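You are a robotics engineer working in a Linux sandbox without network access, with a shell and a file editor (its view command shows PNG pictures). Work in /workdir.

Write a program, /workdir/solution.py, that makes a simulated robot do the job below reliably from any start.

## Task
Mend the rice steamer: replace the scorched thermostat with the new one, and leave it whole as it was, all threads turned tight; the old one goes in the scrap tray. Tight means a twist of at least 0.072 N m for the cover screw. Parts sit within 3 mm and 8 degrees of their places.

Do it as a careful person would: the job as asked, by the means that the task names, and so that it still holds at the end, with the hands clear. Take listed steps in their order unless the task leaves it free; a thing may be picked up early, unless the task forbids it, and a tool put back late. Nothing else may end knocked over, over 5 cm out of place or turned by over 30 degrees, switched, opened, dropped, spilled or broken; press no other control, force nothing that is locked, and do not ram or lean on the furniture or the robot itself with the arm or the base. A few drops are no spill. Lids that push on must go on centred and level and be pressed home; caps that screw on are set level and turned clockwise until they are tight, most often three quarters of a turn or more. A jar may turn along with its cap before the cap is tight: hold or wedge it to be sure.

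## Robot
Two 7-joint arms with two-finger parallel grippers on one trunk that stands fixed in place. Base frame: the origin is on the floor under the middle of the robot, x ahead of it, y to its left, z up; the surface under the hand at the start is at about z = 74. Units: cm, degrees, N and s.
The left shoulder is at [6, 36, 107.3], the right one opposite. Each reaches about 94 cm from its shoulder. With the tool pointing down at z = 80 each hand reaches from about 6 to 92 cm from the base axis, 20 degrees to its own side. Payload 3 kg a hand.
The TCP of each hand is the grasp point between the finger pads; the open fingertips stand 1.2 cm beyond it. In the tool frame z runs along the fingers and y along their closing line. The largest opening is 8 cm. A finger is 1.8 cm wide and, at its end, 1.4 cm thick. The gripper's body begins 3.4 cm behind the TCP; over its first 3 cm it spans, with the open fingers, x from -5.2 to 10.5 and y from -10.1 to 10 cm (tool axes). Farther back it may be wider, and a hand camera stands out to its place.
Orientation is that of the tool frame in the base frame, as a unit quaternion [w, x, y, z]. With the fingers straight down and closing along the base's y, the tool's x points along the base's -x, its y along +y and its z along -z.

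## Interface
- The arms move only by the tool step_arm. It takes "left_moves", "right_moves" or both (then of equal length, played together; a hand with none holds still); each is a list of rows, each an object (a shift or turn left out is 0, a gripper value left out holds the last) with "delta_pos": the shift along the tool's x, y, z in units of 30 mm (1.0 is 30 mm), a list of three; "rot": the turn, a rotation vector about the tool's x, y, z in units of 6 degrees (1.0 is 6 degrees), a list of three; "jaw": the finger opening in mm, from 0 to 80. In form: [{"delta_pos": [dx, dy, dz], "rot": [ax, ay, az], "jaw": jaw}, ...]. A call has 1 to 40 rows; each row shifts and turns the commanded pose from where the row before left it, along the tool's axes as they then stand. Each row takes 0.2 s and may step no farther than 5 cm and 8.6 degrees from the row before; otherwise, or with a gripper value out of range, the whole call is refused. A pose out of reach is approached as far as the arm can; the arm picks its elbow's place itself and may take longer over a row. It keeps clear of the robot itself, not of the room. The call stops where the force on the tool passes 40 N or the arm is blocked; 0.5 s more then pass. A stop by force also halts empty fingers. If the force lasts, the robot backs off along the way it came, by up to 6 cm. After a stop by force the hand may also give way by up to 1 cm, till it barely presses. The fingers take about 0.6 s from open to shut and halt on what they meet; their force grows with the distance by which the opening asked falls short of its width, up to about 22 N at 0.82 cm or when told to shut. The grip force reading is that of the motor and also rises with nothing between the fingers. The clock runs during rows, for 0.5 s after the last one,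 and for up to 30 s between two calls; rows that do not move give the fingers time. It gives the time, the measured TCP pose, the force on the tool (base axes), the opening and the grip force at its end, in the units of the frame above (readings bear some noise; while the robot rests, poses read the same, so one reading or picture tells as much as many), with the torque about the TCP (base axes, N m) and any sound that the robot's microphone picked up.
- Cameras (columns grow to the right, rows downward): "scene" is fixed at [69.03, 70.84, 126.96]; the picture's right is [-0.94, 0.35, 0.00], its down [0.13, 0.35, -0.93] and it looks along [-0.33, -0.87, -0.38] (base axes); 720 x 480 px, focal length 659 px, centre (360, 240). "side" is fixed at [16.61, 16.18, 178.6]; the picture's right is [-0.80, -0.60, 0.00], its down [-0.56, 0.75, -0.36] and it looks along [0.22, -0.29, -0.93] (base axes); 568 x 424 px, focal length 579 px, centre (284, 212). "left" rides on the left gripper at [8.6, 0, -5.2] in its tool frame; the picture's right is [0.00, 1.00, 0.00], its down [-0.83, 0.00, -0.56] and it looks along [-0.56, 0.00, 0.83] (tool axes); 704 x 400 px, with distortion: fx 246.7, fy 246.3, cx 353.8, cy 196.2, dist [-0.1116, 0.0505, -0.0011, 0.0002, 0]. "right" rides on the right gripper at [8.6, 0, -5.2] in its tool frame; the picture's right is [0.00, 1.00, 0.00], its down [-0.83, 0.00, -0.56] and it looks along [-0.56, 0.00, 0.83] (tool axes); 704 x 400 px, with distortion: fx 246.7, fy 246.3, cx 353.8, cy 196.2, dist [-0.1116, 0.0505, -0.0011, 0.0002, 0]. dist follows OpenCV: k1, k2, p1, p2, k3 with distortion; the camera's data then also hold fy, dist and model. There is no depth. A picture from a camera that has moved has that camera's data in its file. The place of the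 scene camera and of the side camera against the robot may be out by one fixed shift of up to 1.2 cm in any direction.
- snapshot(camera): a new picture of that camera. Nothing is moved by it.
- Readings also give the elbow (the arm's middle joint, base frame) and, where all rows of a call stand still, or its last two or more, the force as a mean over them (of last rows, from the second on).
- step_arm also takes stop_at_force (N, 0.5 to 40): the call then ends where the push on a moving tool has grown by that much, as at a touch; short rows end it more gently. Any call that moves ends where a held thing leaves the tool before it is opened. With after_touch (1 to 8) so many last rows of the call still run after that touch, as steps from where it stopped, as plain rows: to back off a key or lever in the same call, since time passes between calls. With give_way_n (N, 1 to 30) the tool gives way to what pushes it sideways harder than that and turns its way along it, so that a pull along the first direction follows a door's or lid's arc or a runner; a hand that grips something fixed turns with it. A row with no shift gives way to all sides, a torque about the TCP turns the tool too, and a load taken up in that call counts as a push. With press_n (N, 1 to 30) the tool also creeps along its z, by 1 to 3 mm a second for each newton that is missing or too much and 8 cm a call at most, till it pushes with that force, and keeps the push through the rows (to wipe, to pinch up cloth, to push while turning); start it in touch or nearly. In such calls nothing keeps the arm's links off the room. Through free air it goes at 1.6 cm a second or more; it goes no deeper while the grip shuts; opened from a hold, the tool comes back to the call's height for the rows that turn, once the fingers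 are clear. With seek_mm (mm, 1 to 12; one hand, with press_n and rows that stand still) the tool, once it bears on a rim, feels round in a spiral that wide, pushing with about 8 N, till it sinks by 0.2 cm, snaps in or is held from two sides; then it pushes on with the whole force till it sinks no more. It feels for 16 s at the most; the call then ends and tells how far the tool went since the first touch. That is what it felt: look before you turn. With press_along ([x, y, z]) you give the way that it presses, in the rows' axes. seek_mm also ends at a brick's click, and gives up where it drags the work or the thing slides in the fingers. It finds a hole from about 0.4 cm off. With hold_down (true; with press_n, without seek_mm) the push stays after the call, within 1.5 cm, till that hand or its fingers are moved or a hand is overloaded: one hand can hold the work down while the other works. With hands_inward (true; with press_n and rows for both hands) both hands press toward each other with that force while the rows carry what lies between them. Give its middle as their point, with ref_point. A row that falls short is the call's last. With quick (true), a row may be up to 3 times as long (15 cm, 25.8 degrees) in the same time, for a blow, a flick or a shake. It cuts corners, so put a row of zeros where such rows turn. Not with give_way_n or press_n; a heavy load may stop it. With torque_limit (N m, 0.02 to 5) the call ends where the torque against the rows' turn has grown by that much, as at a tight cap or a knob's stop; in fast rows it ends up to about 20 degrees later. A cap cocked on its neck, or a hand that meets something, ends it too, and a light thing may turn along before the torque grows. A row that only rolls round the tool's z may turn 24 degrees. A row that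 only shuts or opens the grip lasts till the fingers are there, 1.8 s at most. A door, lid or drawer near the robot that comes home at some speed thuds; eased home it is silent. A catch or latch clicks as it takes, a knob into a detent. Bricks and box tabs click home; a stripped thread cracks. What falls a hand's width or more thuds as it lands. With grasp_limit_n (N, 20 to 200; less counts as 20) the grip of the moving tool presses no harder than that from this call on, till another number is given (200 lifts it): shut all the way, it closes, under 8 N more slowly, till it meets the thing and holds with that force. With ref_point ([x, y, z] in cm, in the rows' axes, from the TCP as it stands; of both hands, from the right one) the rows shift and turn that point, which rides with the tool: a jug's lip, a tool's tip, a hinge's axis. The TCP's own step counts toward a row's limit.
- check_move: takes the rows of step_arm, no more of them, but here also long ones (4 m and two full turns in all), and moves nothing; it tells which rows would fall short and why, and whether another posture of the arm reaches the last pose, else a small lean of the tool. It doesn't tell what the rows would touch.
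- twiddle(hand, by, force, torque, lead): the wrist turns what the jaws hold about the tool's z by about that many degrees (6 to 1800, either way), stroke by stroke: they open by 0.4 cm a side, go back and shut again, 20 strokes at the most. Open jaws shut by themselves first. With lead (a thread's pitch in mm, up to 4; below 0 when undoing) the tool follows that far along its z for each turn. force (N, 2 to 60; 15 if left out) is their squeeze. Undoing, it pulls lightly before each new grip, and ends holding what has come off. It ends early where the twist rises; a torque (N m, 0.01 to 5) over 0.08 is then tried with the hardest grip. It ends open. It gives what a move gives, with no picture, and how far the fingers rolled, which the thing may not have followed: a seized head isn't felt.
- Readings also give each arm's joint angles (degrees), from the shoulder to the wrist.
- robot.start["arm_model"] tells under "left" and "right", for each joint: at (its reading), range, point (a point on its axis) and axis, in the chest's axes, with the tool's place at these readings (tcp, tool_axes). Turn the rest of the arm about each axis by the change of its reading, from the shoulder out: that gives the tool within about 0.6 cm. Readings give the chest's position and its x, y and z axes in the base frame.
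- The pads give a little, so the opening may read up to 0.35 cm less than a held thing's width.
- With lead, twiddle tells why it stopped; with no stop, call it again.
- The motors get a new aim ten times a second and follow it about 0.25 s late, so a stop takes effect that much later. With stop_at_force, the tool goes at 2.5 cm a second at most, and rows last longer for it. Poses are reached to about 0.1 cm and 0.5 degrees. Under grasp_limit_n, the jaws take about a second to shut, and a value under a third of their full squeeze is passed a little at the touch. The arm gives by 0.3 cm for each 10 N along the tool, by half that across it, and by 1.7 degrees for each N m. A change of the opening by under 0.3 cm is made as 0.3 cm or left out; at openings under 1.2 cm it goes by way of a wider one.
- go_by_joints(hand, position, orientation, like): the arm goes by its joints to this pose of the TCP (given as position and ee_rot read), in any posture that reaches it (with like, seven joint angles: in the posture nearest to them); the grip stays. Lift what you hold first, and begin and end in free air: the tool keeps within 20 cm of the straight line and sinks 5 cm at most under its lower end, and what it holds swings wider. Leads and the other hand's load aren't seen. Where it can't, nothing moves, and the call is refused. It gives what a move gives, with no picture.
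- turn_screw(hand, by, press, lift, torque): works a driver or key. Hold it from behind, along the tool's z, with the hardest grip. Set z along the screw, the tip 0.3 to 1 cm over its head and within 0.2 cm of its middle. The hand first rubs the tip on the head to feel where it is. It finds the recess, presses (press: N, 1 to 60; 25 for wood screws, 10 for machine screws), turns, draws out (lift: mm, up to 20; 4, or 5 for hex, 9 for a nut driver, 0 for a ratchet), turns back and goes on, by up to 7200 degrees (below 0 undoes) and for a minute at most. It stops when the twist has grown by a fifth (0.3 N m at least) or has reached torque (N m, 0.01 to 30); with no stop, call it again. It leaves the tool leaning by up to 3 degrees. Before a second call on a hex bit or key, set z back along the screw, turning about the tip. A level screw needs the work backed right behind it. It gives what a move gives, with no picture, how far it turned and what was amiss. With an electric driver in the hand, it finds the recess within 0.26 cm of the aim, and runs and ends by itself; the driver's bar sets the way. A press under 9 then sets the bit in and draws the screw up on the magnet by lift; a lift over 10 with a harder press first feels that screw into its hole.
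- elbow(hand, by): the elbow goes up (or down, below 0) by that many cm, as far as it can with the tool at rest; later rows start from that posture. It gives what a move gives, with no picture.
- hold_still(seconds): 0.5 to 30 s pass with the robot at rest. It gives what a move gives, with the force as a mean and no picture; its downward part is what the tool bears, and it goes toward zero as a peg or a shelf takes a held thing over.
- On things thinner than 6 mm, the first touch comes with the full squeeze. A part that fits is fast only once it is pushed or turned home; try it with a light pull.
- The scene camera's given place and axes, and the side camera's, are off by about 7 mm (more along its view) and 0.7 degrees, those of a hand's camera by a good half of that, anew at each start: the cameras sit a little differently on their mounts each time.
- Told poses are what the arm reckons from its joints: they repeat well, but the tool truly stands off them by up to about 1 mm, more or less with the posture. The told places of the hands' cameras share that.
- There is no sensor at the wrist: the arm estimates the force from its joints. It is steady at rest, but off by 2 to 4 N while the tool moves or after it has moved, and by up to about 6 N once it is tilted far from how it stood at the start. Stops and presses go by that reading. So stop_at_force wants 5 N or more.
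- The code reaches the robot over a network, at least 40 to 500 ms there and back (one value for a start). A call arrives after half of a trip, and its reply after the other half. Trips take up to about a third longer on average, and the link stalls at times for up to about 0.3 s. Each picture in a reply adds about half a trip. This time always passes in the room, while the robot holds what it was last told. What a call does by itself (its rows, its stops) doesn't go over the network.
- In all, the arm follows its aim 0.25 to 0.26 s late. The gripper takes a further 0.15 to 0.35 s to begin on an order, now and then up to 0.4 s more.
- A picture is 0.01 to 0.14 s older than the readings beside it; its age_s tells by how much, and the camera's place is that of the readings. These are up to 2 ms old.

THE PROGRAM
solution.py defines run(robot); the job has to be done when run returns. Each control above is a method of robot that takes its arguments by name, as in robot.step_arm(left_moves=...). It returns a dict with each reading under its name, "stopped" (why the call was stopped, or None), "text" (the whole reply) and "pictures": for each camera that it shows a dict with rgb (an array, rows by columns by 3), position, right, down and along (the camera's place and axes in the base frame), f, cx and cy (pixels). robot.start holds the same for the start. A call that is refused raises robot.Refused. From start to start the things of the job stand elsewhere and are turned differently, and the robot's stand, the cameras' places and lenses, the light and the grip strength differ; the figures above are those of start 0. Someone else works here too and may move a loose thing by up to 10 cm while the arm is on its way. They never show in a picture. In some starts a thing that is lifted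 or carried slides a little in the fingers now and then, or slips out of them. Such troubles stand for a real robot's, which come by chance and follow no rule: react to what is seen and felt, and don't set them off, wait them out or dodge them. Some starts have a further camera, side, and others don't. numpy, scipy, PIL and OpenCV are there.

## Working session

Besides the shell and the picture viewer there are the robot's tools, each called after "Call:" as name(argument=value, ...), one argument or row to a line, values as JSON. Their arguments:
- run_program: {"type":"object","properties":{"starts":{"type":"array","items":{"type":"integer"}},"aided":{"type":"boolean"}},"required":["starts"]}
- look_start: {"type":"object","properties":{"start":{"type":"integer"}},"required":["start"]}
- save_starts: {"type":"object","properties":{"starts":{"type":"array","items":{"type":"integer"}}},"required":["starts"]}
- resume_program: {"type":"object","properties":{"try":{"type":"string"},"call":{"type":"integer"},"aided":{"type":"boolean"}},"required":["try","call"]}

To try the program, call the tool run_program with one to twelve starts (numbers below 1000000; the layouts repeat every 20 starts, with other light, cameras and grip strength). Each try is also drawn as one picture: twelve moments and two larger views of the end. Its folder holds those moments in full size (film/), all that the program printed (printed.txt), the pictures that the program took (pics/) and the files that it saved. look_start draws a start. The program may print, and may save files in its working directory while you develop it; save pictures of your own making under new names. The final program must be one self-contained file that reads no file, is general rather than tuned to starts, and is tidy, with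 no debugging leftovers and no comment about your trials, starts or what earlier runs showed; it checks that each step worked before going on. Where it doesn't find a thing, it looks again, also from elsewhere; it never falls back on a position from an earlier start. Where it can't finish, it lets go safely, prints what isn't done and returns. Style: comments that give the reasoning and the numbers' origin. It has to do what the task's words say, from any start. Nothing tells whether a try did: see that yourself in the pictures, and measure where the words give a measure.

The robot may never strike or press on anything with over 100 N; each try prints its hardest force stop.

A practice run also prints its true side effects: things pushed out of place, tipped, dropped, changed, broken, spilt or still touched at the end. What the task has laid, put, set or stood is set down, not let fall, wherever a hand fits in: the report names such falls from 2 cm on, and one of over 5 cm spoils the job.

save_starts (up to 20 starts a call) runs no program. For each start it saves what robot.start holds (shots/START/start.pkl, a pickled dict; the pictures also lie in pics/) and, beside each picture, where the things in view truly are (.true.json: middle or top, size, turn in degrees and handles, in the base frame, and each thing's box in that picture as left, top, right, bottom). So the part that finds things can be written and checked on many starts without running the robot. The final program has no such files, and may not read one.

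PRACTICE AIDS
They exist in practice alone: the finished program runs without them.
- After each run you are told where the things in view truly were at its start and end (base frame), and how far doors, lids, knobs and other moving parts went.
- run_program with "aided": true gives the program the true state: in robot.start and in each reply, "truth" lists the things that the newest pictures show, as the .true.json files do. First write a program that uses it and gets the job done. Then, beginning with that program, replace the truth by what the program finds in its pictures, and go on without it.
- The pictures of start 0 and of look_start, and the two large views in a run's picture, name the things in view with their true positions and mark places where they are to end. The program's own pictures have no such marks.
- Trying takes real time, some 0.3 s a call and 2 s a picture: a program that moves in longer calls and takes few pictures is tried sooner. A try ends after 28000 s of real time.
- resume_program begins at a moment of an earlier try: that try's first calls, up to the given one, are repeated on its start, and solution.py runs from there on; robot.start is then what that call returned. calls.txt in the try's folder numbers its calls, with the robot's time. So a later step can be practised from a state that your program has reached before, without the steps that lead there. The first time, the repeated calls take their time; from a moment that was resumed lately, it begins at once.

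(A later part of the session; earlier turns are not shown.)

```bash
cd /workdir && cat src/things.py src/arm.py
```

```text
# ---------------------------------------------------------------- the things
# Sizes were taken off pictures. Each thing has its own axes, with z up as it rests.
def rounded(half_x, half_y, corner, heights):
    return np.vstack([drum(corner, heights, x * (half_x - corner), y * (half_y - corner), 16)
                      for x in (-1, 1) for y in (-1, 1)])


def barrel(stations, radii, squareness=2.0):
    """A body along x whose cross-section is a circle, or a rounded square."""
    a = np.arange(32) * np.pi / 16
    section = np.column_stack([np.cos(a), np.sin(a)])
    section /= norm(section, squareness, axis=1, keepdims=True)
    return np.vstack([np.column_stack([np.full(32, x), r * section]) for x, r in zip(stations, radii)])


# Open steamer: origin in the middle of its rim, the lever's pivot post toward -x. The pieces are
# the rim, the heating plate, the screw posts with their holes, and the guide pins.
RIM = 14.6
SCREWS = np.array([[0.0, 7.6, 0.0], [0.0, -7.6, 0.0]])
STEAMER = [Piece(drum(8.78, 0.0, sides=96), DARK),
           Piece(drum(9.22, 0.0, sides=96), -DARK, False, 0.3),
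           Piece(drum(6.62, -4.1, sides=96), -DARK, False, 0.3),
           *(Piece(drum(0.65, 0.0, x, y), -DARK, False, 3.0) for x, y, _ in SCREWS),
           *(Piece(drum(0.22, 0.0, x, y), DARK, False, 2.0) for x, y, _ in SCREWS),
           *(Piece(drum(0.5, -0.05, -s, s), -DARK, False, 2.0) for s in (5.4, -5.4))]

# Cover: origin in the middle of its top face. Disc, knob, vent slots and feet.
KNOB = 1.5
COVER = [Piece(drum(9.2, (0.0, -0.3), sides=96), DARK),
         Piece(drum(2.05, (0.0, KNOB)), UNSEEN, True),
         *(Piece(block((3.0, 4.9), (0.0,), (0.0,)) @ turn("z", a), STREAK) for a in range(0, 360, 15)),
         *(Piece(drum((0.8, 0.78), (0.0, 1.32), s * x, s * y), DARK, True, 0.5)
           for x, y in ((-7.2, 2.02), (-6.22, -4.2)) for s in (1, -1))]

# Lever: origin in the middle of its underside, the hole for the thermostat's stem toward +x.
LEVER = [Piece(rounded(4.71, 0.9, 0.4, (0.0, 0.23)), YELLOW),
         Piece(block((-2.25, 1.4), (-0.27, 0.27), (0.2, 1.2)), UNSEEN, True),
         *(Piece(drum(0.26, 0.1, x), -YELLOW, False, 2.0) for x in (-3.68, 3.3))]

# Thermostats and spring: origin in the middle of the underside. The new thermostat mirrors what
# is round it, but for its flat top, which is greyer than wood, and its green collar.
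STEM = Piece(drum(0.28, (2.2, 3.9)), UNSEEN, True)
NEW = [Piece(drum(1.9, 1.8), -1.3 * YELLOW, False, 0.5), Piece(drum(0.97, (1.8, 2.1)), LEAF, True), STEM]
OLD = [Piece(drum(1.9, (0.8, 1.8)), DARK), Piece(drum(0.97, (1.8, 2.1)), GREEN, True, 0.5), STEM]
SPRING = [Piece(drum(1.15, (0.05, 1.15)), STEEL)]

# Driver: origin at the tip, which points along +x. Butt, grip, collar, shaft and blackened tip.
DRIVER = [Piece(barrel((-9.49, -9.29, -9.01, -8.56), (0.4, 1.09, 1.47, 1.6), 2.65), YELLOW, True),
          Piece(barrel((-8.56, -7.3, -6.34, -5.4), (1.6, 1.62, 1.54, 1.25), 2.65), DARK, True),
          Piece(barrel((-5.4, -4.48, -4.35), (1.25, 1.3, 1.23), 2.65), YELLOW, True),
          Piece(barrel((-4.35, -1.52), (0.27, 0.27)), UNSEEN, True),
          Piece(barrel((-1.52, -0.38, 0.0), (0.27, 0.27, 0.08)), DARK, True, 2.0)]

# The scrap tray, and the two battens that keep the cover's captive screws off the board.
TRAY = [Piece(rounded(6.5, 5.5, 1.2, (0.0, 2.8)), -GREEN)]
BATTENS = [Piece(block((-5.5, 5.5), (y - 0.45, y + 0.45), (0.0, 0.9)), 2 * DARK) for y in (-5.5, 5.5)]

# The tops of what a hand must keep clear of: the steamer's body, switch panel and handles, and
# the tray's walls.
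BULK = [drum(9.3, 1.8), block((-11.4, -8.0), (-3.6, 3.6), (0.0,)), block((-2.8, 2.8), (-11.3, 11.3), (-9.0,))]
WALLS = [block(s * np.array(xs), s * np.array(ys), (2.8,)) for s in (1, -1)
         for xs, ys in (((6.1, 6.5), (-5.5, 5.5)), ((-6.5, 6.5), (5.1, 5.5)))]

# A grip: the tool's pose in the thing's axes, the steps in which it may be turned about the
# thing's z, the opening on the way in, the thing's width, and the opening to ask for.
# Fingertips reach 1.2 cm past the TCP; the heights keep them just off what lies below.
Grip = namedtuple("Grip", "tool step jaw width ask", defaults=(0.0,))
ROUND = 15
BY_KNOB = Grip(pose((0, 0, 1.4), DOWN), ROUND, 5.6, 3.93)
BY_RIB = Grip(pose((-0.2, 0, 1.55), DOWN), 180, 1.6, 0.53)
BY_COILS = Grip(pose((0, 0, 1.37), DOWN), ROUND, 4.2, 2.36, 1.9)
BY_RIB_ENDS = Grip(pose((-0.42, 0, 1.55), down(90)), 180, 5.0, 3.62)
BY_BODY = Grip(pose((0, 0, 2.38), DOWN), ROUND, 4.8, 3.68)
BY_FOOT = Grip(pose((0, 0, 1.8), DOWN), ROUND, 4.8, 3.68)
BY_SHAFT = Grip(pose((-1.85, 0, 0.44), turn("x", 180)), 360, 2.6, 0.53)
BY_HANDLE = Grip(pose((-7.4, 0, 0), turn("x", -90) @ turn("y", 90)), 360, 5.0, 3.1)


def leaning(grip, angle):
    """The grip with the hand leant toward its camera. At 20 degrees the camera just clears the
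    board, and the wrist is 2 cm farther from a wall. The fingertips' corners keep their height."""
    tips = (1.2 - 0.9 * np.sin(np.radians(angle))) * UP
    return grip._replace(tool=grip.tool @ pose(tips, turn("y", -angle)) @ pose(-1.2 * UP))


LEVER_GRIPS = [leaning(grip, angle) for angle in (0, 10, 20) for grip in (BY_RIB, BY_RIB_ENDS)]
SPRING_GRIPS = [leaning(BY_COILS, angle) for angle in (0, 10, 20)]
THERMOSTAT_GRIPS = [BY_BODY, leaning(BY_FOOT, 10), leaning(BY_FOOT, 20)]


class Thing:
    """Something on the board, and the pose T in which it was last seen.

    period: the turn after which it looks the same. sure: the share of its outline that must lie
    on edges for it to count as found. grips: its usual grip, then those for tight places.
    rest: how it lies on the board. seat: its pose in the steamer."""

    def __init__(self, name, shape, period, sure, grips=(), rest=pose(), seat=None):
        self.name, self.shape, self.period, self.sure = name, shape, period, sure
        self.grips, self.rest, self.seat = grips, rest, seat
        self.T = None

    @property
    def p(self):
        return self.T[:3, 3]

    @property
    def cloud(self):
        return np.vstack([piece.cloud for piece in self.shape])


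# ---------------------------------------------------------------- moving
SAFE = 22.0  # TCP height at which fingers and small loads pass over the steamer
HIGH = 27.0  # the same with the driver hanging from the hand
STILL = [{}, {}]  # the arm follows 0.25 s late and creeps a little longer


class Arm:
    def __init__(self, robot, side):
        self.robot, self.side, self.reply = robot, side, robot.start
        model = robot.start["arm_model"][side]
        self.wrist_range = np.array(model["range"][6], float) + [12, -12]
        self.wrist_sense = np.sign(np.dot(model["axis"][6], model["tool_axes"][2]))
        self.shoulder = np.array(model["point"][0][:2])
        self.floor = 75.2  # the table at about 74 and the board on it; a touch refines this
        self.seat = inv(self.T) @ self.lens_pose(robot.start["pictures"][side])
        self.mount = np.zeros(6)
        self.load = self.hold = self.held_by = None  # the held thing, its pose in the tool, the grip

    def read(self, name):
        return np.array(self.reply[f"{self.side}_{name}"], float)

    @property
    def T(self):
        R = Rotation.from_quat(np.roll(self.read("ee_rot"), -1)).as_matrix()
        return pose(self.read("position") - self.floor * UP, R)

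    @property
    def p(self):
        return self.T[:3, 3]

    @property
    def yaw(self):
        return heading(-self.T[:3, 0])

    @property
    def gap(self):
        return float(self.read("opening"))

    def lens_pose(self, picture):
        axes = np.column_stack([picture[k] for k in ("right", "down", "along")])
        return pose(picture["position"] - self.floor * UP, axes)

    def look(self):
        picture = self.robot.snapshot(camera=self.side)["pictures"][self.side]
        return View(picture, self.lens_pose(picture) @ inv(self.seat), self.seat, self.mount, self.gap)

    def roll_room(self, target=None):
        """How far the wrist can roll about the tool's z, here or over a target: (least, most)."""
        room = np.sort((self.wrist_range - self.read("joint angles")[6]) * self.wrist_sense)
        if target is not None:
            room -= heading(target[:2] - self.shoulder) - heading(self.p[:2] - self.shoulder)
        return room.tolist()

    @staticmethod
    def roll_rows(angle, pace=22.0):
        n = int(abs(angle) / pace) + 1
        return [{"rot": [0, 0, angle / n / 6]} for _ in range(n)]

    @staticmethod
    def line_rows(A, B, pace=4.0):
        shift, spin = B[:3, 3] - A[:3, 3], rotvec(A[:3, :3].T @ B[:3, :3])
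        n = int(max(norm(shift) / pace, norm(spin) / 8.0)) + 1
        return [{"delta_pos": (shift @ A[:3, :3] @ rotmat(spin * k / n) / n / 3).tolist(),
                 "rot": (spin / n / 6).tolist()} for k in range(n)]

    def play(self, rows, **options):
        """Runs the rows, and returns why they were stopped, if they were."""
        for i in range(0, len(rows), 40):
            self.reply = self.robot.step_arm(**{self.side + "_moves": rows[i:i + 40]}, **options)
            if self.load and self.gap < self.held_by.width - 0.3:
                raise Mishap(f"the {self.unload().name} slipped out of the fingers")
            if self.reply["stopped"]:
                break
        return self.reply["stopped"]

    def go(self, rows, goal, **options):
        stopped = self.play(rows + STILL, **options)
        if stopped and "blocked" in stopped:  # an elbow that has swung out can meet a wall
            self.reply = self.robot.elbow(hand=self.side, by=30.0)
        if stopped or not near(self.T, goal, 0.8, 4.0):
            raise Halted(f"the {self.side} hand was stopped on its way")

    def move(self, goal, pace=4.0, **options):
        self.go(self.line_rows(self.T, goal, pace), goal, **options)

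    def settle(self, goal, tries=2):
        """Takes out the millimetre by which a move misses its end."""
        for _ in range(tries):
            if not near(self.T, goal, 0.04, 0.35):
                self.move(goal)

    def travel(self, goal, jaw=None, height=SAFE):
        """Up, round by the way for which the wrist has room, across and down."""
        start, end = self.T, goal[:3, 3]
        rel = start[:3, :3].T @ goal[:3, :3]
        roll = heading([rel[0, 0] + rel[1, 1], rel[1, 0] - rel[0, 1]])
        least, most = self.roll_room(end)
        roll = min((roll, roll - 360, roll + 360), key=lambda r: max(least - r, r - most, 0) + abs(r) / 1e3)
        if abs(roll) < 20 and norm((end - self.p)[:2]) < 2.0:
            height = max(self.p[2], end[2])
        top, over = (raised(T, max(height - T[2, 3], 0)) for T in (start, goal))
        rows = self.line_rows(start, top)
        if abs(roll) >= 20:
            rows += self.roll_rows(roll)
            top = top @ pose(R=turn("z", roll))
        rows += self.line_rows(top, over)
        if jaw is not None:
            rows[0]["jaw"] = 10.0 * jaw
        self.go(rows, over)
        if height >= SAFE and lean(goal[:3, 2]) < 30.0:
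            self.unwind()
        if abs(self.p[2] - end[2]) > 0.2:
            self.move(goal)

    def unwind(self):
        """The first and third joints nearly share an axis. Long moves can wind them against each
        other till the elbow swings out to the wall. The tool may sink 5 cm as they unwind."""
        joints = self.read("joint angles")
        if abs(joints[0] - joints[2]) > 50.0:
            joints[[0, 2]] = joints[[0, 2]].mean()
            self.move(raised(self.T, 5.0))
            with suppress(self.robot.Refused):
                self.reply = self.robot.go_by_joints(hand=self.side, position=self.read("position").tolist(),
                                                     orientation=self.read("ee_rot").tolist(), like=joints.tolist())

    def park(self):
        """Out to the arm's own side, so far ahead that the upper arm stands upright: there are
        walls close behind the elbows and to the right of them."""
        goal = pose((55, 44 if self.side == "left" else -31, 28), down(self.yaw))
        if not near(self.T, goal, 2.0, 5.0):
            self.travel(goal, height=HIGH)

    def touch(self, goal, pace=0.2):
        """Creeps toward the goal. True if it met something on the way. The force reading can
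        stop a move in free air, so a touch must come twice in the same place."""
        for _ in range(6):
            before = self.p
            if not self.play(self.line_rows(self.T, goal, pace) + STILL, stop_at_force=5.0):
                return False
            if norm(self.p - before) < 0.15:
                break
        return True

    def jaws(self, width):
        self.play([{"jaw": 10.0 * width}, {}])

    def close(self, grip):
        """A thing that sits in a recess cannot yield to the fingers: they meet it softly, and the
        hand then follows them sideways. (Openings under 1.2 cm cannot be crept up on.)"""
        before = self.T
        if grip.width > 1.2:
            self.jaws(grip.width + 0.1)
        self.jaws(grip.ask)
        self.play([{"delta_pos": [0, carry(inv(before), self.p)[1] / 3, 0]}])

    def grasp(self, thing, grip, goal):
        """Goes in along the fingers to the goal, and takes hold."""
        start = self.T
        try:
            self.move(goal @ pose(-2.5 * UP), stop_at_force=12.0)
            self.settle(goal @ pose(-2.5 * UP), 1)
            self.move(goal, 0.5, stop_at_force=8.0)
            self.settle(goal, 1)
            self.close(grip)
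            if abs(self.gap - grip.width) > 0.25:
                raise Mishap(f"the fingers did not close on the {thing.name}")
        except Mishap:
            self.jaws(grip.jaw)
            self.move(start, 2.0)
            raise
        # The pads centre the thing between them; along the other axes any miss stays.
        miss = carry(inv(self.T), goal[:3, 3]) * [1, 0, 1]
        self.load, self.hold, self.held_by = thing, pose(miss) @ inv(goal) @ thing.T, grip

    def unload(self):
        thing, self.load = self.load, None
        thing.T = self.T @ self.hold
        return thing

    def release(self, back):
        """Opens and draws back along the fingers."""
        self.unload()
        self.jaws(self.held_by.jaw)
        self.move(self.T @ pose(-back * UP), 2.0)
```

```bash
cd /workdir && sed -n 1,330p src/job.py
```

```text
# ---------------------------------------------------------------- the job
HOVER = 5.5  # from this far above a grip the camera sees the whole thing, past the fingers
SLANT = turn("y", 25) @ DOWN  # with the hand like this its camera looks almost straight down
LEVEL = (1, 1, 0, 0, 0, 5)  # how a thing on a known level may differ from where it was expected
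SLIP = (0.4, 0.1, 0.4, 1, 8, 2)  # how a thing may shift between the pads: mostly along them

# The driver changes hands above the steamer, slanted so that both wrists lean to their own side.
MEETING = pose((45, 0, 31), turn("x", 45) @ down(90)) @ inv(BY_SHAFT.tool)

# The lowest corners of the gripper's body, wrist and camera, in the tool frame.
HAND = np.vstack([block((-3.2, 3.2), np.linspace(-10.1, 10.1, 9), (-3.4,)), drum(5.3, -5.0, sides=12),
                  block((7.0, 10.5), (-2.5, 2.5), (-3.4,))])

# Shifts and turns of the tool with which a part feels for its seat. The fits leave about 1 mm of
# play, and the part's place in the fingers is least certain along the tool's x.
FEELERS = [nudge(np.array([x, y, 0, 0, 0, yaw])) for x, y, yaw in (
    (0, 0, 0), (0.14, 0, 0), (-0.14, 0, 0), (0, 0.14, 0), (0, -0.14, 0), (0.28, 0, 0), (-0.28, 0, 0),
    (0, 0, 0.8), (0, 0, -0.8))]


# The height over the cover at which the driver's tip sits in a screw that is home, or free.
HOME, FREE = 0.08, 0.52


class Screw:
    """One of the cover's captive screws, and what the driver has felt of it."""

    def __init__(self, place):
        self.place, self.level, self.strokes = place, HOME, 0
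        self.shift = np.zeros(3)  # from where its cross is seen to where it was found

    @property
    def press(self):
        return 8.0 if self.level < 0.35 else 6.0  # once free, it wobbles


def persist(step, *args):
    """Every step starts from what the hands hold and see, so it can simply be begun again."""
    for _ in range(5):
        try:
            return step(*args)
        except Mishap as mishap:
            print(f"Trying again: {mishap}.")
    return step(*args)


class Job:
    def __init__(self, robot):
        self.left, self.right = Arm(robot, "left"), Arm(robot, "right")
        self.steamer = Thing("steamer", STEAMER, 180, 0.48)
        self.cover = Thing("cover", COVER, 180, 0.45, [BY_KNOB], pose(1.3 * UP), pose(0.3 * UP))
        self.lever = Thing("lever", LEVER, 360, 0.55, LEVER_GRIPS, seat=pose((-3.3, 0, -1.6)))
        self.spring = Thing("spring", SPRING, ROUND, 0.82, SPRING_GRIPS, seat=pose(-2.8 * UP))
        self.old = Thing("old thermostat", OLD, ROUND, 0.4, THERMOSTAT_GRIPS, pose(0.4 * UP), pose(-4.6 * UP))
        self.new = Thing("new thermostat", NEW, ROUND, 0.55, THERMOSTAT_GRIPS, seat=pose(-4.6 * UP))
        self.driver = Thing("screwdriver", DRIVER, 360, 0.5, [BY_SHAFT], pose(0.75 * UP, turn("y", 7)))
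        self.tray = Thing("scrap tray", TRAY, 180, 0.45)
        self.battens = Thing("cover rest", BATTENS, 180, 0.65)
        self.screws = [Screw(place) for place in SCREWS]
        self.site = None  # the spot on the board under the steamer's middle
        self.driver_place = None  # where the driver was taken from

    # ------------------------------------------------------------ finding things
    def looks(self, thing):
        """In the steamer, the new thermostat's top is as grey as what is round it."""
        return NEW[1:] if thing is self.new and self.inside(thing) else thing.shape

    def spot(self, arm, thing, radius):
        """One picture: is the thing where it was last seen, or within the radius of there?"""
        if thing is self.spring and self.inside(thing):  # hard to make out there, but the stem holds it
            seen = self.spot(arm, self.steamer, radius)
            thing.T = self.steamer.T @ thing.seat
            return seen
        view, shape = arm.look(), self.looks(thing)
        if arm.load:
            view.hide(arm.load.shape, view.tool @ arm.hold)
        give = np.multiply(LEVEL, [1, 1, 1, 1, 1, thing.period != ROUND])
        if thing is self.cover:
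            give = (1, 1, 0.7, 3, 3, 5)  # it may lie half off its rest
        T, support = refit(view, shape, thing.T, give, thing.sure)
        if support < 0.85:
            # With pins in its holes the lever looks the same either way round.
            half = min(thing.period // 2, 90 if self.inside(thing) else 180)
            yaws = [0] if thing.period == ROUND else range(-half, half, 5)
            guesses = search(view, shape, thing.T, radius, yaws, 24 if thing is self.spring else 6)  # it is faint
            other, better = max((fit([view], shape, guess, give)[:2] for guess in guesses), key=lambda result: result[1])
            if better > support + 0.05:
                T, support = other, better
        if support >= thing.sure:
            thing.T = T
        return support >= thing.sure

    def find(self, arm, thing, radius=13.0):
        """Looks from where the hand is and then, if need be, from other places."""
        if self.spot(arm, thing, radius):
            return
        for shift in ((6, 0), (9, -9), (9, 9), (15, 0)):
            with suppress(Halted):  # at the end of the arm's reach, a place near by does as well
                arm.travel(pose(at(thing.p[:2] + shift, 28), SLANT), height=HIGH)
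            if self.spot(arm, thing, radius + 5):
                return
        raise Trouble(f"the {thing.name} cannot be found")

    def hover(self, arm, thing, plan):
        """Goes over plan(), a tool pose that depends on where the thing is, until a look from
        there agrees. Things may have been moved while the hand was on its way."""
        self.make_way(arm)
        for _ in range(4):
            over = raised(plan(), HOVER)
            arm.travel(over)
            self.find(arm, thing)
            if near(over, raised(plan(), HOVER), 1.0, 20.0):
                if not near(arm.T, over, 1.0, 20.0):
                    arm.travel(over)
                return plan()
        raise Mishap(f"the {thing.name} is not seen twice in the same place")

    def inside(self, thing):
        return thing.seat is not None and self.steamer.T is not None and norm((thing.p - self.steamer.p)[:2]) < 9.0

    def resting(self, thing):
        """The thing's pose once it has come to rest below where it was last seen."""
        base = pose((RIM + thing.seat[2, 3]) * UP) if self.inside(thing) else thing.rest
        return pose(at(thing.p, 0), turn("z", heading(thing.T[:3, 0]))) @ base

    # ------------------------------------------------------------ finding room
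    def make_way(self, arm):
        (self.left if arm is self.right else self.right).park()

    def room(self, points, but):
        """The least distance from the points to anything that stands on the board, but one."""
        clouds = [carry(self.steamer.T, cloud) for cloud in BULK] + [carry(self.tray.T, wall) for wall in WALLS]
        clouds += [carry(thing.T, thing.cloud) for thing in (self.cover, self.lever, self.old, self.new, self.driver)
                   if thing is not but and thing.T is not None and thing.p[2] < 5.0]
        # The leaflet stands behind the board's far edge and leans away from it.
        gaps = [np.min(self.site[0] + 15.0 + 0.45 * points[:, 2] - points[:, 0])]
        for cloud in clouds:
            hull, top = cv2.convexHull(cloud[:, :2].astype(np.float32)), cloud[:, 2].max()
            gaps += [max(-cv2.pointPolygonTest(hull, (x, y), True), z - top) for x, y, z in points]
        return min(gaps)

    def leeway(self, T, thing, grip):
        """The room round a hand at T whose fingers are open for this grip."""
        reach = grip.jaw / 2 + 1.5
        return self.room(carry(T, np.vstack([HAND, block((-0.9, 0.0, 0.9), (-reach, reach), (1.2,))])), thing)

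    def roomiest(self, goals, thing, grip=None):
        """Of these tool poses, the least turned one that leaves the hand 1.5 cm all round."""
        grip = grip or thing.grips[0]
        return max(goals, key=lambda T: min(self.leeway(T, thing, grip), 1.5) - abs(heading(-T[:3, 0])) / 200)

    def choose_grip(self, thing):
        """The first of the thing's grips for which there is room, and the tool's pose in it."""
        for grip in thing.grips:
            goal = self.roomiest([T @ grip.tool for T in spins(thing.T, grip.step)], thing, grip)
            if self.inside(thing) or self.leeway(goal, thing, grip) > 0.1:
                return grip, goal
        raise Trouble(f"there is no room for a hand at the {thing.name}")

    def free_spot(self, arm):
        """The tool pose that puts the load on the emptiest part of the arm's half of the board.
        The board reaches 36 cm to either side, but there are pegs in its left corner."""
        points = np.vstack([HAND, carry(arm.hold, arm.load.cloud[::8])])
        goals = [pose(self.site + (x, y, 0)) @ arm.load.rest @ inv(arm.hold) for x in range(-11, 8, 2)
                 for y in (range(16, 27, 2) if arm is self.left else range(-32, -15, 2))]
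        return max(goals, key=lambda T: min(self.room(carry(T, points), arm.load), 3.0) + abs(T[1, 3] - self.site[1]) / 10)

    # ------------------------------------------------------------ taking and putting
    def pick(self, arm, thing):
        if arm.load is thing:
            arm.play(STILL)  # only a fresh reading shows that it is still held
            return
        self.make_way(arm)
        arm.jaws(thing.grips[0].jaw)
        last, thing.T = thing.p, self.resting(thing)
        if last[2] > thing.p[2] + 3.0:  # it has fallen, and may have gone anywhere
            self.find(arm, thing)
        self.hover(arm, thing, lambda: self.choose_grip(thing)[1])
        grip, goal = self.choose_grip(thing)
        if grip is thing.grips[0]:
            self.lift(arm, thing, grip, goal)
        else:
            arm.jaws(grip.jaw)
            self.lift(arm, thing, grip, goal)
            self.set_aside(arm)
            raise Mishap(f"the {thing.name} first had to be moved into the open")

    def lift(self, arm, thing, grip, goal):
        """Grips the thing and eases it up. A cover that is still screwed on would lift the steamer."""
        arm.grasp(thing, grip, goal)
        start, force = arm.T, min(arm.read("wrist_force")[2], 1.0)  # more is the fingertips resting
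        arm.play(arm.line_rows(start, raised(start, 0.8), 0.3) + STILL)
        # Two rough gauges of the pull: the arm's own estimate, and its sag of 0.03 cm a newton.
        pull = (force - arm.read("wrist_force")[2] + (start[2, 3] + 0.8 - arm.p[2]) / 0.03) / 2
        if thing is self.cover and pull > 4.5:
            arm.move(start, 0.3)
            arm.release(HOVER)
            raise Stuck("the cover does not come free")
        arm.move(raised(start, 3.0), 1.0)

    def set_down(self, arm, goal):
        """Lowers the load by touch, from 2.5 cm up: one that has swung in the fingers hangs low."""
        self.make_way(arm)
        arm.travel(raised(goal, 2.5))
        for _ in range(3):
            if not arm.touch(raised(goal, -1.5)):
                raise Mishap(f"there is nothing under the {arm.load.name}")
            if arm.p[2] < goal[2, 3] + 0.4:
                break
        thing = arm.load
        arm.release(HOVER)
        thing.T = self.resting(thing)

    def set_aside(self, arm):
        """Puts the load down on the board, from where it can be gripped afresh."""
        if arm.load is self.cover:
            goal = self.roomiest([T @ self.cover.rest @ inv(arm.hold) for T in spins(self.battens.T, 180)], self.cover)
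        elif arm.load is self.driver:
            goal = self.driver_place @ inv(arm.hold)
        else:
            goal = self.free_spot(arm)
        self.set_down(arm, goal)

    def check_hold(self, arm, doubt):
        """Looks how the load sits in the fingers. Changes under `doubt` are the fit's own noise."""
        view, thing = arm.look(), arm.load
        T, support = refit(view, moved(thing.shape, arm.hold), view.tool, SLIP)
        hold = inv(view.tool) @ T @ arm.hold
        if support < 0.45 or lean(hold[:3, 2]) > 5.0:
            self.set_aside(arm)
            raise Mishap(f"the {thing.name} has swung in the fingers")
        if np.abs(carry(hold, thing.cloud) - carry(arm.hold, thing.cloud)).max() > doubt:
            arm.hold = hold

    def seat_goal(self, thing, hold):
        return self.roomiest([T @ inv(hold) for T in spins(self.steamer.T @ thing.seat, thing.period)], thing)

    def feel_in(self, arm):
        """Lowers the load into its seat. On a pin or a rim it stands 0.7 cm high or more; it goes
        slowly, because each hard touch there would tilt it in the fingers."""
        seat = self.seat_goal(arm.load, arm.hold)
        arm.move(raised(seat, 2.5))
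        for feeler in FEELERS:
            goal = seat @ feeler
            arm.move(raised(goal, 1.3), 0.5)
            arm.settle(raised(goal, 1.3))
            if arm.touch(raised(goal, -0.5), 0.08) and arm.p[2] < goal[2, 3] + 0.35:
                return True
        return False

    def seat(self, arm):
        thing = arm.load
        if not self.feel_in(arm):
            self.set_aside(arm)
            raise Mishap(f"the {thing.name} does not go into its seat")
        arm.release(HOVER)
        view, placed = arm.look(), self.resting(thing)
        thing.T, support, _ = fit([view], self.looks(thing), placed, (0.3, 0.3, 0, 0, 0, 2))
        if support < thing.sure or not near(thing.T, placed, 0.35, 4.0):
            raise Mishap(f"the {thing.name} has not stayed in its seat")

    # ------------------------------------------------------------ the driver
    def hand_over(self, giver, taker, grip):
        """The driver lies flat but must be held from behind, so it goes by way of both hands."""
        giver.travel(MEETING @ inv(giver.hold), height=HIGH)
        taker.travel(MEETING @ grip.tool @ pose(-7.5 * UP), grip.jaw, HIGH)
        T, support = refit(taker.look(), moved(DRIVER, giver.hold), giver.T, SLIP)
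        if support < 0.5:
            taker.park()
            if giver is self.right:
                self.set_aside(giver)
            raise Mishap("the screwdriver is not seen in the other hand")
        self.driver.T = T @ giver.hold
        taker.grasp(self.driver, grip, self.driver.T @ grip.tool)
        giver.release(8.0)
        giver.park()

    def fetch_driver(self):
        if self.left.load is self.driver:
            return
        self.pick(self.right, self.driver)
        if self.driver_place is None:
            self.driver_place = self.driver.T
        self.hand_over(self.right, self.left, BY_HANDLE)

    def return_driver(self):
        if self.left.load is self.driver:
            self.hand_over(self.left, self.right, BY_SHAFT)
        self.pick(self.right, self.driver)
        self.set_aside(self.right)
        self.find(self.right, self.driver)
        if not near(self.driver.T, self.driver_place, 2.0, 15.0):
            raise Mishap("the screwdriver has rolled off its place")
        self.driver_place = None

    def over_screw(self, point, tip, height):
        """The upright tool pose that sets the tip this high over a point of the cover."""
        return raised(pose(carry(self.cover.T, point), down(self.left.yaw)) @ pose(-tip), height)

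    def gauge_driver(self, place):
        """Measures the driver in the left hand. Its black tip shows only against the light
        board, and how far it sticks out is felt on the cover, next to the screw."""
        left = self.left
        left.travel(pose(self.site + (-3, 14, HIGH), DOWN), height=HIGH)
        view = left.look()
        T, support = refit(view, moved(DRIVER, left.hold), view.tool, (0.4, 0.1, 0.4, 1, 8, 0))
        left.hold = inv(view.tool) @ T @ left.hold
        if support < 0.5 or lean(left.hold[:3, 0]) > 6.0:
            self.return_driver()
            raise Mishap("the screwdriver sits askew in the fingers")
        self.find(left, self.cover)
        self.cover.T = self.resting(self.cover)
        left.travel(self.over_screw(0.8 * place, left.hold[:3, 3], 1.5), height=HIGH)
        if not left.touch(raised(left.T, -2.5)):
            raise Mishap("the screwdriver's tip did not meet the cover")
        left.hold[2, 3] = left.p[2] - self.cover.p[2]
        left.hold = inv(view.tool) @ fit([view], DRIVER, view.tool @ left.hold, (0, 0.3, 0.3, 0, 3, 3))[0]
        left.move(self.over_screw(0.8 * place, left.hold[:3, 3], 1.3))
        left.move(self.over_screw(place, left.hold[:3, 3], 1.3))

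    def set_tip(self, screw, shift):
        """Presses the tip on the screw, aiming by one picture of both the driver and the cover:
        the one settles in the fingers and the other creeps with the steamer. Returns the tip."""
        left, view = self.left, self.left.look()
        T, held, _ = fit([view], DRIVER, view.tool @ left.hold, (0, 0.1, 0.1, 0, 1, 1), 5.0)
        view.hide(DRIVER, T)
        cover, seen = refit(view, COVER, self.cover.T, LEVEL)
        if min(held, seen) < 0.4:
```

```bash
cd /workdir && sed -n '331,$p' src/job.py
```

```text
            left.move(raised(left.T, 2.0))
            raise Mishap("the screwdriver or the cover has shifted")
        self.cover.T, tip = cover, carry(inv(view.tool), T[:3, 3])
        goal = self.over_screw(screw.place + shift, tip, screw.level + 0.55)
        left.move(goal)
        left.settle(goal, 1)
        left.play([{}] * 5, press_n=screw.press)
        return tip

    def level(self, screw, tip):
        """The pressed tip's height over the cover."""
        level = carry(self.left.T, tip)[2] - self.cover.p[2]
        if level < 0.05 and screw.level > 0.25:
            self.left.move(raised(self.left.T, 2.0))
            raise Mishap("the tip has slid off the screw")
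        return level

    def enter(self, screw):
        """Finds the mouth of the cross, where the tip stands 0.1 cm over its level. The mouth is
        0.2 cm in radius and the aim may be out by as much. A tip that misses stands on the head,
        0.3 cm over its level, and is tried again all round."""
        for shift in (screw.shift, *drum(0.2, 0.0, sides=6)[[0, 3, 1, 4, 2, 5]]):
            tip = self.set_tip(screw, shift)
            if self.level(screw, tip) < screw.level + 0.2:
                screw.shift = (screw.shift + shift) / 2
                return tip
            self.left.move(raised(self.left.T, 0.7))
        return self.set_tip(screw, screw.shift)

    def stroke(self, screw, sense, limit):
        """Three quarters of a turn; sense 1 tightens. The wrist winds back by whole quarters, so
        that the tip meets the cross in step, and the first quarter is slow, to let it drop in.
        The driver can swing between the pads, so the hand first moves over till it is upright.
        Returns the tip, and whether the twist passed the limit."""
        left = self.left
        back = 90.0 * ((abs(left.roll_room()[sense < 0]) + 5.0) // 90.0)
        left.play(left.roll_rows(-sense * back) + STILL)
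        tip = self.enter(screw)
        rest = min(abs(left.roll_room()[sense > 0]), 273.0) - 90.0
        rows = [{"delta_pos": [tip[0] / 6, 0, 0]}] * 2
        rows += left.roll_rows(sense * 90.0, 9.1) + left.roll_rows(sense * rest, 17.0)
        tip[0] = 0.0
        stopped = left.play(rows, press_n=screw.press, torque_limit=limit, ref_point=tip.tolist())
        # A stroke lifts the head by 0.06 cm; much more means that the tip has ridden out.
        screw.level = min(self.level(screw, tip), screw.level + 0.1)
        return tip, stopped

    def draw_out(self, sense):
        """Eases the tip off the flanks, where it would cling, and lifts it by 1 cm."""
        self.left.play(self.left.roll_rows(-sense * 3.0) + [{}, {"delta_pos": [0, 0, -1 / 3]}])

    def begin_screw(self, screw, sense):
        self.fetch_driver()
        self.gauge_driver(screw.place)
        screw.shift = np.zeros(3)
        self.left.play(self.left.roll_rows(self.left.roll_room()[sense < 0]))

    def undo(self, screw, strokes=9):
        """The thread is under six turns long, or eight strokes; the ninth is to spare."""
        self.begin_screw(screw, -1)
        for _ in range(14):
            _, stopped = self.stroke(screw, -1, 0.45)
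            self.draw_out(-1)
            screw.strokes += not stopped
            if screw.strokes >= strokes and screw.level > FREE - 0.14:
                break

    def twist(self, **pressing):
        """The twist reading after a small step clockwise."""
        self.left.play(self.left.roll_rows(6.0) + STILL, **pressing)
        return self.left.read("torque")[2]

    def feels_tight(self, tip):
        """Turns on in small steps till the twist reads 0.4 N m, and draws out. That is short of
        the 0.7 at which the steamer turns along. The reading strays by up to 0.35 with the
        posture, so the last steps are repeated in the air: the difference must be twice 0.072."""
        left, gap, twists = self.left, self.left.gap, [0.0] * 3
        for _ in range(15):
            twists = twists[1:] + [self.twist(press_n=8.0, ref_point=tip.tolist())]
            # A weak grip gives first: the square handle then begins to prise the fingers open.
            prised, risen = left.gap > gap + 0.08, np.mean(twists) > 0.4
            if prised or risen or left.roll_room()[1] < 0:
                break
        self.draw_out(1)
        if prised or not risen:
            return prised
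        left.play(left.roll_rows(-15.0))
        return np.mean(twists) - np.mean([self.twist() for _ in range(3)]) > 2 * 0.072

    def tighten(self, screw):
        self.begin_screw(screw, 1)
        for _ in range(16):
            tip, stopped = self.stroke(screw, 1, 0.35)
            if not stopped:
                self.draw_out(1)
            elif self.feels_tight(tip):
                if screw.level < HOME + 0.17:
                    return
                self.undo(screw, screw.strokes + 3)
                raise Mishap("a screw binds before it is home")
        raise Mishap("a screw does not come tight")

    # ------------------------------------------------------------ the steps
    def find_steamer(self):
        self.left.park()
        self.right.travel(pose((43, -6, 35), SLANT), height=HIGH)
        self.cover.T = pose((52, 5, RIM + 0.3))  # the search starts in the middle of the hands' reach
        self.find(self.right, self.cover, 25.0)
        self.steamer.T = self.cover.T @ inv(self.cover.seat)

    def calibrate(self, arm):
        """Feels the height of the cover's knob, then finds how the hand's camera truly sits: only
        the right mount makes views of the cover from all sides agree."""
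        self.make_way(arm)
        arm.jaws(0.0)
        self.cover.T = self.resting(self.cover)
        knob = RIM + 0.3 + KNOB + 1.1  # the fingertips reach 1.2 past the TCP, and give a little
        goal = self.hover(arm, self.cover, lambda: pose(at(self.cover.p, knob), DOWN))
        if not arm.touch(raised(goal, -3.0)):
            raise Mishap("the fingers did not meet the cover's knob")
        arm.floor += arm.p[2] - knob
        sign, views = 1 if arm is self.right else -1, []
        for yaw, z, aside in ((0, 22, 0), (0, 28, -9), (90, 28, 8), (90, 22, 0), (180, 22, 0), (180, 28, 9)):
            arm.travel(pose(at(self.cover.p, z), down(sign * yaw)) @ pose((0, sign * aside, 0)), 8.0)
            views.append(arm.look())
        T = self.resting(self.cover)
        for reach in (40.0, 25.0, 12.0):  # a mount 1 cm out puts opposite views 40 px apart
            T = fit(views, COVER[:1], T, (1, 1, 0, 0, 0, 0), reach, [0.5] * 6)[0]
        T, support, mount = fit(views, COVER, T, (1, 1, 0, 0, 0, 3), 4.0, [0.5] * 6)
        arm.travel(pose(at(self.cover.p, HIGH), DOWN))
        if support < 0.6:
            raise Mishap("the views of the cover do not agree")
        self.cover.T, self.steamer.T, arm.mount = T, T @ inv(self.cover.seat), mount

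    def survey(self, arm, *things):
        """Finds the things on the arm's own half of the board."""
        self.site = at(self.steamer.p, 0)
        half = self.site + (-3, 20 if arm is self.left else -20, 0)
        arm.travel(pose(half + (6, 0, 28), SLANT))
        for thing in things:
            thing.T = pose(half) @ thing.rest
            self.find(arm, thing, 20.0)

    def take_off_cover(self):
        try:
            self.pick(self.left, self.cover)
        except Stuck:
            for screw in self.screws:
                persist(self.undo, screw, screw.strokes + 3)
            persist(self.return_driver)
            raise
        if self.cover.p[2] > RIM:
            self.steamer.T = self.resting(self.cover) @ inv(self.cover.seat)
        self.set_aside(self.left)
        self.find(self.left, self.cover)
        for thing in (self.lever, self.spring, self.old):
            thing.T = self.steamer.T @ thing.seat

    def take_out_lever(self):
        self.pick(self.right, self.lever)
        self.set_aside(self.right)
        self.find(self.right, self.lever)

    def take_out_spring(self):
        """The left hand keeps the spring while the right one swaps the thermostats."""
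        self.pick(self.left, self.spring)
        self.left.park()

    def scrap_old(self):
        right, old = self.right, self.old
        self.pick(right, old)
        goal = self.hover(right, self.tray, lambda: self.roomiest(
            [T @ inv(right.hold) for T in spins(self.tray.T @ old.rest, ROUND)], old))
        self.set_down(right, goal)
        self.find(right, old)
        if norm((old.p - self.tray.p)[:2]) > 3.5:
            raise Mishap("the old thermostat is not in the tray")

    def put_in(self, thing):
        right = self.right
        self.pick(right, thing)
        self.hover(right, self.steamer, lambda: self.seat_goal(thing, right.hold))
        if thing is self.lever:
            self.check_hold(right, 0.3)
        self.seat(right)

    def put_back_spring(self):
        left, spring = self.left, self.spring
        self.pick(left, spring)
        self.hover(left, self.steamer, lambda: self.seat_goal(spring, left.hold))
        self.feel_in(left)
        left.release(3.0)
        # A second pinch, across the first, centres it round the collar and shows that it stands.
        spring.T = self.steamer.T @ spring.seat
        goal = spring.T @ pose(R=turn("z", -90)) @ BY_COILS.tool
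        left.travel(raised(goal, HOVER))
        left.grasp(spring, BY_COILS, goal)
        left.release(HOVER)

    def put_back_cover(self):
        """The cover hides the steamer from the hand that carries it, so that is measured first."""
        left, cover = self.left, self.cover
        if left.load is not cover:
            self.hover(left, self.steamer, lambda: self.steamer.T @ cover.seat @ BY_KNOB.tool)
            self.pick(left, cover)
        left.travel(raised(self.seat_goal(cover, left.hold), HOVER))
        self.check_hold(left, 0.0)
        self.seat(left)
        for screw in self.screws:
            screw.level = FREE

    def clear_hands(self):
        """Puts down whatever is still held, and takes both hands away."""
        for arm in (self.left, self.right):
            try:
                if arm.load is self.driver:
                    self.return_driver()
                elif arm.load:
                    self.set_aside(arm)
                arm.park()
            except (Trouble, arm.robot.Refused) as trouble:
                print(f"The {arm.side} hand is not clear: {trouble}.")


def run(robot):
    job = Job(robot)
    steps = [("find the steamer", job.find_steamer),
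             ("gauge the left camera", job.calibrate, job.left),
             ("find the cover's rest", job.survey, job.left, job.battens),
             ("gauge the right camera", job.calibrate, job.right),
             ("find the tool and the parts", job.survey, job.right, job.driver, job.tray, job.new),
             ("undo the first screw", job.undo, job.screws[0]),
             ("undo the second screw", job.undo, job.screws[1]),
             ("lay the screwdriver down", job.return_driver),
             ("take off the cover", job.take_off_cover),
             ("take out the lever", job.take_out_lever),
             ("take out the spring", job.take_out_spring),
             ("put the old thermostat in the tray", job.scrap_old),
             ("seat the new thermostat", job.put_in, job.new),
             ("put back the spring", job.put_back_spring),
             ("put back the lever", job.put_in, job.lever),
             ("put back the cover", job.put_back_cover),
             ("tighten the first screw", job.tighten, job.screws[0]),
             ("tighten the second screw", job.tighten, job.screws[1]),
             ("put back the screwdriver", job.return_driver)]
    try:
        while steps:
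            persist(*steps[0][1:])
            steps.pop(0)
        print("The steamer is mended.")
    except (Trouble, robot.Refused) as trouble:
        print(f"Stopped: {trouble}. Not done: {'; '.join(step[0] for step in steps)}.")
    job.clear_hands()
```

```bash
cd /workdir && ls && ls runs* 2>/dev/null | head -50; cat dev/hooks.py; cat dev/brief.py; cat dev/t_room.py; cat dev/mkstate.py; cat dev/x6.py
```

```text
build.sh
dev
pics
runs
shots
solution.py
src
src_033
start0
002_start0
003_start0
004_start0
005_start0
006_start0
007_start0
008_start0
009_start0
010_start0
011_start0
012_start0
013_start0
014_start0
015_start0
016_start0
017_start0
018_start0
018_start20
019_start0
020_start0
021_start0
022_start1
022_start10
022_start14
022_start18
022_start2
022_start3
022_start4
022_start5
022_start6
022_start7
022_start8
022_start9
023_start2
023_start9
024_start2
024_start7
025_start2
025_start5
025_start7
026_start1
026_start10
026_start11
026_start12
026_start13
026_start3
026_start4
026_start5
026_start6
026_start7


# ======== development hooks: logging only ========
import pickle, sys, time, traceback, builtins
np.set_printoptions(precision=2, suppress=True, linewidth=250)
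_log = open('log.txt', 'w'); _S = {'t': 0, 'n': 0, 'truth': {}, 'tag': '', 'job': None, 'elbow': 99}
def L(*a):
    builtins.print('%5.0f' % _S['t'], *a, file=_log); _log.flush()
def print(*a):
    L('PRINT', *a); builtins.print(*a)
KEYS = {'steamer': 'upturned', 'cover': 'bottom cover', 'lever': 'lever', 'spring': 'spring', 'old thermostat': 'scorched', 'new thermostat': 'new th', 'screwdriver': 'driver', 'scrap tray': 'scrap tray'}
def _note(r):
    if 'time_s' in r: _S['t'] = r['time_s']
    _S['now'] = [t for t in r.get('truth') or [] if 'centre' in t]
def _tr(key): return [t for t in _S.get('now', []) if key in t['name']]
def _show(*keys): return ' ; '.join('%s %s y%s t%s' % (k[:6], t['centre'], t['yaw'], t['tilt']) for k in keys for t in _tr(k))
def _P(T): return '%s y%.1f l%.1f' % (T[:3, 3], heading(T[:3, 0]), lean(T[:3, 2]))
def _who():
    return '/'.join([f.name for f in traceback.extract_stack()[:-2] if not f.name.startswith(('_', '<')) and f.name not in ('persist', 'run', 'go', 'play', 'look', 'refit')][-3:])
def _extra(r):
    x = [l for l in r['text'].split('\n') if l and not l.startswith(('time_s', 'left', 'right', 'chest', 'stopped', 'Stopped', 'truth', 'head pan', 'stops so far'))]
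    return 'EXTRA ' + ' / '.join(x)[:300] if x else ''
_play = Arm.play
def _play2(self, rows, **o):
    try: return _play(self, rows, **o)
    finally:
        r = self.reply; _note(r); e = self.read('elbow')[0]; _S['elbow'] = min(_S['elbow'], e)
        keys = [KEYS[self.load.name]] if self.load and self.load.name != 'screwdriver' else ['screw'] if 'press_n' in o else []
        L('   ', self.side[0], _who(), 'n%d' % len(rows), self.p, 'y%.1f' % self.yaw, 'F', self.read('wrist_force'), 'Tz', self.read('torque')[2], 'gap', self.gap, 'J%s' % np.round(self.read('joint angles')[[0, 1, 2]]).astype(int), 'J7', self.read('joint angles')[6], 'E%s' % np.round(self.read('elbow')).astype(int), ('LEANT ' + r['text'].split('leant')[1][:40].replace('\n', ' ')) if 'leant' in r['text'] else '', _show(*keys), ('STOP ' + r['stopped'][8:16] + r['stopped'].split(':', 1)[-1][:70]) if r['stopped'] else '', _extra(r))
Arm.play = _play2
def _look(self):
    r = self.robot.snapshot(camera=self.side); _note(r); picture = r['pictures'][self.side]
    v = View(picture, self.lens_pose(picture) @ inv(self.seat), self.seat, self.mount, self.gap)
    _S['n'] += 1; pic = dict(picture); pic['png'] = cv2.imencode('.png', pic.pop('rgb'))[1]; job = _S['job']
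    tag = 'v%03d_%s_%s_%s' % (_S['n'], self.side[0], _S['tag'], _who().split('/')[-1])
    pickle.dump({'pic': pic, 'side': self.side, 'tool': v.tool, 'seat': self.seat, 'mount': self.mount, 'gap': self.gap, 'floor': self.floor, 'hold': self.hold, 'load': self.load and self.load.name, 'truth': r.get('truth'),
                 'things': {k: t.T for k, t in vars(job).items() if isinstance(t, Thing)}}, open(tag + '.pkl', 'wb'))
    L('   LOOK', tag, 'drift %.3f' % norm(v.tool[:3, 3] - self.p))
    return v
Arm.look = _look
_unwind = Arm.unwind
def _unwind2(self):
    q = self.read('joint angles'); _unwind(self)
    if abs(q[2] - q[0]) > 50: _note(self.reply); L('   UNWIND', self.side, q, self.read('joint angles'), self.p, self.reply['stopped'])
Arm.unwind = _unwind2
_fit = fit
def fit(views, shape, T, give, *a):
    out = _fit(views, shape, T, give, *a); w = _who()
    if 'spot' not in w: L('   FIT', w, _P(out[0]), 'q %.2f' % out[1], 'd', (inv(T) @ out[0])[:3, 3], rotvec((inv(T) @ out[0])[:3, :3]), out[2] if len(views) > 1 else '')
    else: _S.setdefault('qs', []).append(round(float(out[1]), 2))
    return out
_spot = Job.spot
def _spot2(self, arm, thing, radius):
    T0 = thing.T; _S['qs'] = []; t = time.process_time(); ok = _spot(self, arm, thing, radius)
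    L('  SPOT' if ok else '  MISS', thing.name, _P(thing.T), 'moved %.2f' % norm(thing.p - T0[:3, 3]), _S['qs'], '%.1fs' % (time.process_time() - t), _show(KEYS.get(thing.name, '?')))
    return ok
Job.spot = _spot2
_aim = Job.set_tip
def _aim2(self, screw, shift):
    tip = _aim(self, screw, shift); L('  AIM tip', tip, 'screw', carry(self.cover.T, screw.place), 'shift', shift[:2], 'cover yaw %.1f' % heading(self.cover.T[:3, 0])); return tip
Job.set_tip = _aim2
_depth = Job.level
def _depth2(self, screw, tip):
    d = _depth(self, screw, tip); L('  ENTER' if 'enter' in _who() else '  DEPTH', 'was %.2f now %.2f' % (screw.level, d)); return d
Job.level = _depth2
_persist = persist
def persist(step, *args):
    _S['job'] = step.__self__; _S['tag'] = step.__name__.replace('_', '-')
    L('STEP', step.__name__, [getattr(a, 'name', getattr(a, 'side', getattr(a, 'place', a))) for a in args], 'floors', step.__self__.left.floor, step.__self__.right.floor)
    return _persist(step, *args)
_run = run
def run(robot):
    _note(robot.start)
    try: _run(robot)
    except Exception:
        L(traceback.format_exc()); builtins.print(traceback.format_exc()[-900:])
    L('END elbow', _S['elbow'])
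import sys,glob,re,numpy as np
run=sys.argv[1]
for d in sorted(glob.glob('/workdir/runs/%s_start*'%run),key=lambda s:int(s.split('start')[1])):
    try: L=open(d+'/log.txt').read().split('\n')
    except Exception: continue
    print('==',d.split('/')[-1],[l for l in L if ' END ' in l])
    q={}
    for l in L:
        m=re.search(r'SPOT (.*?) \[.*moved ([\d.]+) \[(.*?)\]',l)
        if m:
            v=max(map(float,m[3].split(','))); q[m[1]]=min(q.get(m[1],1),v)
            if float(m[2])>1.3 and int(l[:5])>115: print('  MOVED',l[:110])
        m=re.search(r'FIT \S*?(\w+) \[.* q ([\d.]+)',l)
        if m and not (m[1]=='calibrate' and float(m[2])<0.3): q['f_'+m[1]]=min(q.get('f_'+m[1],1),float(m[2]))
        if 'LEANT' in l or 'MISS' in l or ('PRINT' in l and 'mended' not in l) or 'EXTRA' in l or 'UNWIND' in l or '40 N' in l or 'Error' in l: print('  ',l[:170])
    print('  q',' '.join('%s %.2f'%(k[:8],v) for k,v in q.items()))
    if len(sys.argv)>2:
        o=''
        for l in L:
            if 'STEP undo' in l or 'STEP tighten' in l: o+=' |'
            if 'DEPTH' in l: o+=' %d'%round(100*float(l.split()[-1]))
            if 'ENTER' in l and float(l.split()[-1])-float(l.split()[-3])>=0.2: o+=' x'
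        print('  d',o)
        print('  tipx max %.2f'%max([abs(float(re.search(r'tip \[ ?(\S+)',l)[1])) for l in L if 'AIM' in l] or [0]),'touches',sum('feel_in/touch' in l for l in L),'tight',sum('twist n' in l for l in L),'elbow y r %d l %d'%tuple(max([abs(int(re.search(r' E\[ *\S+ +(\S+)',l)[1])) for l in L if l[10:12]==k+' ' and ' E[' in l] or [0]) for k in 'rl'))
exec(open('/workdir/dev/e2.py').read())
class R: pass
def mkjob(d):
    import types
    Arm.__init__=lambda s,r,side: setattr(s,'side',side)
    j=Job(None)
    for k,T in d['things'].items(): getattr(j,k).T=T
    j.site=at(j.steamer.p,0); return j
if __name__=='__main__':
  for run,S in (('031',range(120,132)),('033',(132,133,134,135,136,137,138,139,142,146,148,149))):
    for s in S:
        o=str(s)
        for pat,k in (('v*l_undo_hand_over',None),('v*r_tighten_spot','driver'),('v*r_put-in_spot','new'),('v*r_put-in_spot','lever'),('v*put-back-cover_spot','cover')):
            F=sorted(glob.glob('/workdir/runs/%s_start%d/%s.pkl'%(run,s,pat)))
            if not F or not k: continue
            j=mkjob(loadpk(F[0])); t=getattr(j,k); g,goal=j.choose_grip(t)
            o+=' | %s %d %.2f y%.0f'%(k,[x is g for x in t.grips].index(True),j.leeway(goal,t,g),heading(-goal[:3,0]))
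        print(o)
# usage: mkstate.py RUN START PKLPREFIX  -> dev/st.py (restores the job's state for a resumed try)
import sys,glob,pickle,numpy as np
run,s,pre=sys.argv[1],int(sys.argv[2]),sys.argv[3]
F=sorted(glob.glob('/workdir/runs/%s_start%d/v*.pkl'%(run,s))); k=[i for i,f in enumerate(F) if '/'+pre in f][0]
D=[pickle.load(open(f,'rb')) for f in F[:k+1]]
arms={}
for d in D: arms[d['side']]={a:(d[a].tolist() if isinstance(d[a],np.ndarray) else d[a] if d[a] is None or isinstance(d[a],str) else float(d[a])) for a in('seat','mount','floor','hold','load')}
things={k:(None if T is None else T.tolist()) for k,T in D[-1]['things'].items()}
site=[d['things']['steamer'] for d in D if 'survey' in str(F[D.index(d)] if 0 else '') or d['things']['steamer'] is not None][0][:3,3].tolist()
model=pickle.load(open('/workdir/shots/%d/start.pkl'%(s%20),'rb'))['arm_model']
open('/workdir/dev/st.py','w').write('''
_ST=%r
def _init(self, robot, side):
    self.robot, self.side, self.reply = robot, side, robot.start
    model = _ST['model'][side]
    self.wrist_range = np.array(model["range"][6], float) + [12, -12]
    self.wrist_sense = np.sign(np.dot(model["axis"][6], model["tool_axes"][2]))
    self.shoulder = np.array(model["point"][0][:2])
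    a=_ST['arms'][side]; self.floor=a['floor']; self.seat=np.array(a['seat']); self.mount=np.array(a['mount'])
    self.load = self.held_by = None; self.hold=None if a['hold'] is None else np.array(a['hold'])
Arm.__init__=_init
def restore(robot, other_load=False):
    job=Job(robot); _S['job']=job
    for k,T in _ST['things'].items(): getattr(job,k).T=None if T is None else np.array(T)
    job.site=at(_ST['site'],0)
    for arm in (job.left,job.right):
        arm.reply=robot.step_arm(**{arm.side+'_moves':[{}]})
        n=_ST['arms'][arm.side]['load']
        if n and (arm.side==_ST['last'] or other_load):
            arm.load=[t for t in vars(job).values() if isinstance(t,Thing) and t.name==n][0]
            arm.held_by=BY_HANDLE if n=='screwdriver' and arm.side=='left' else arm.load.grip
    return job
'''%dict(arms=arms,things=things,site=site,model=model,last=D[-1]['side']))

def _drop(arm, p):
    arm.travel(pose(p, arm.T[:3, :3]))
    load = arm.load; arm.unload(); arm.jaws(arm.held_by.jaw); arm.play(STILL); arm.jaws(0.0)
    L('DROPPED', load.name, p)
def run(robot):
    job = restore(robot); l, r = job.left, job.right
    job.cover.T = job.resting(job.cover)
    for t in (job.lever, job.spring, job.old): t.T = job.steamer.T @ t.seat
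    try:
        job.pick(r, job.lever); _drop(r, job.site + (-1.5, -14.0, 18))
        persist(job.take_out_lever)
        job.pick(l, job.spring); _drop(l, job.site + (0, 0, 21))
        persist(job.take_out_spring)
        _drop(l, job.site + (-8, 13, 22))
        persist(job.scrap_old)
        persist(job.put_in, job.new)
        persist(job.put_back_spring)
        persist(job.put_in, job.lever)
    except Exception:
        L(traceback.format_exc()); builtins.print(traceback.format_exc()[-900:])
    L('END')
```

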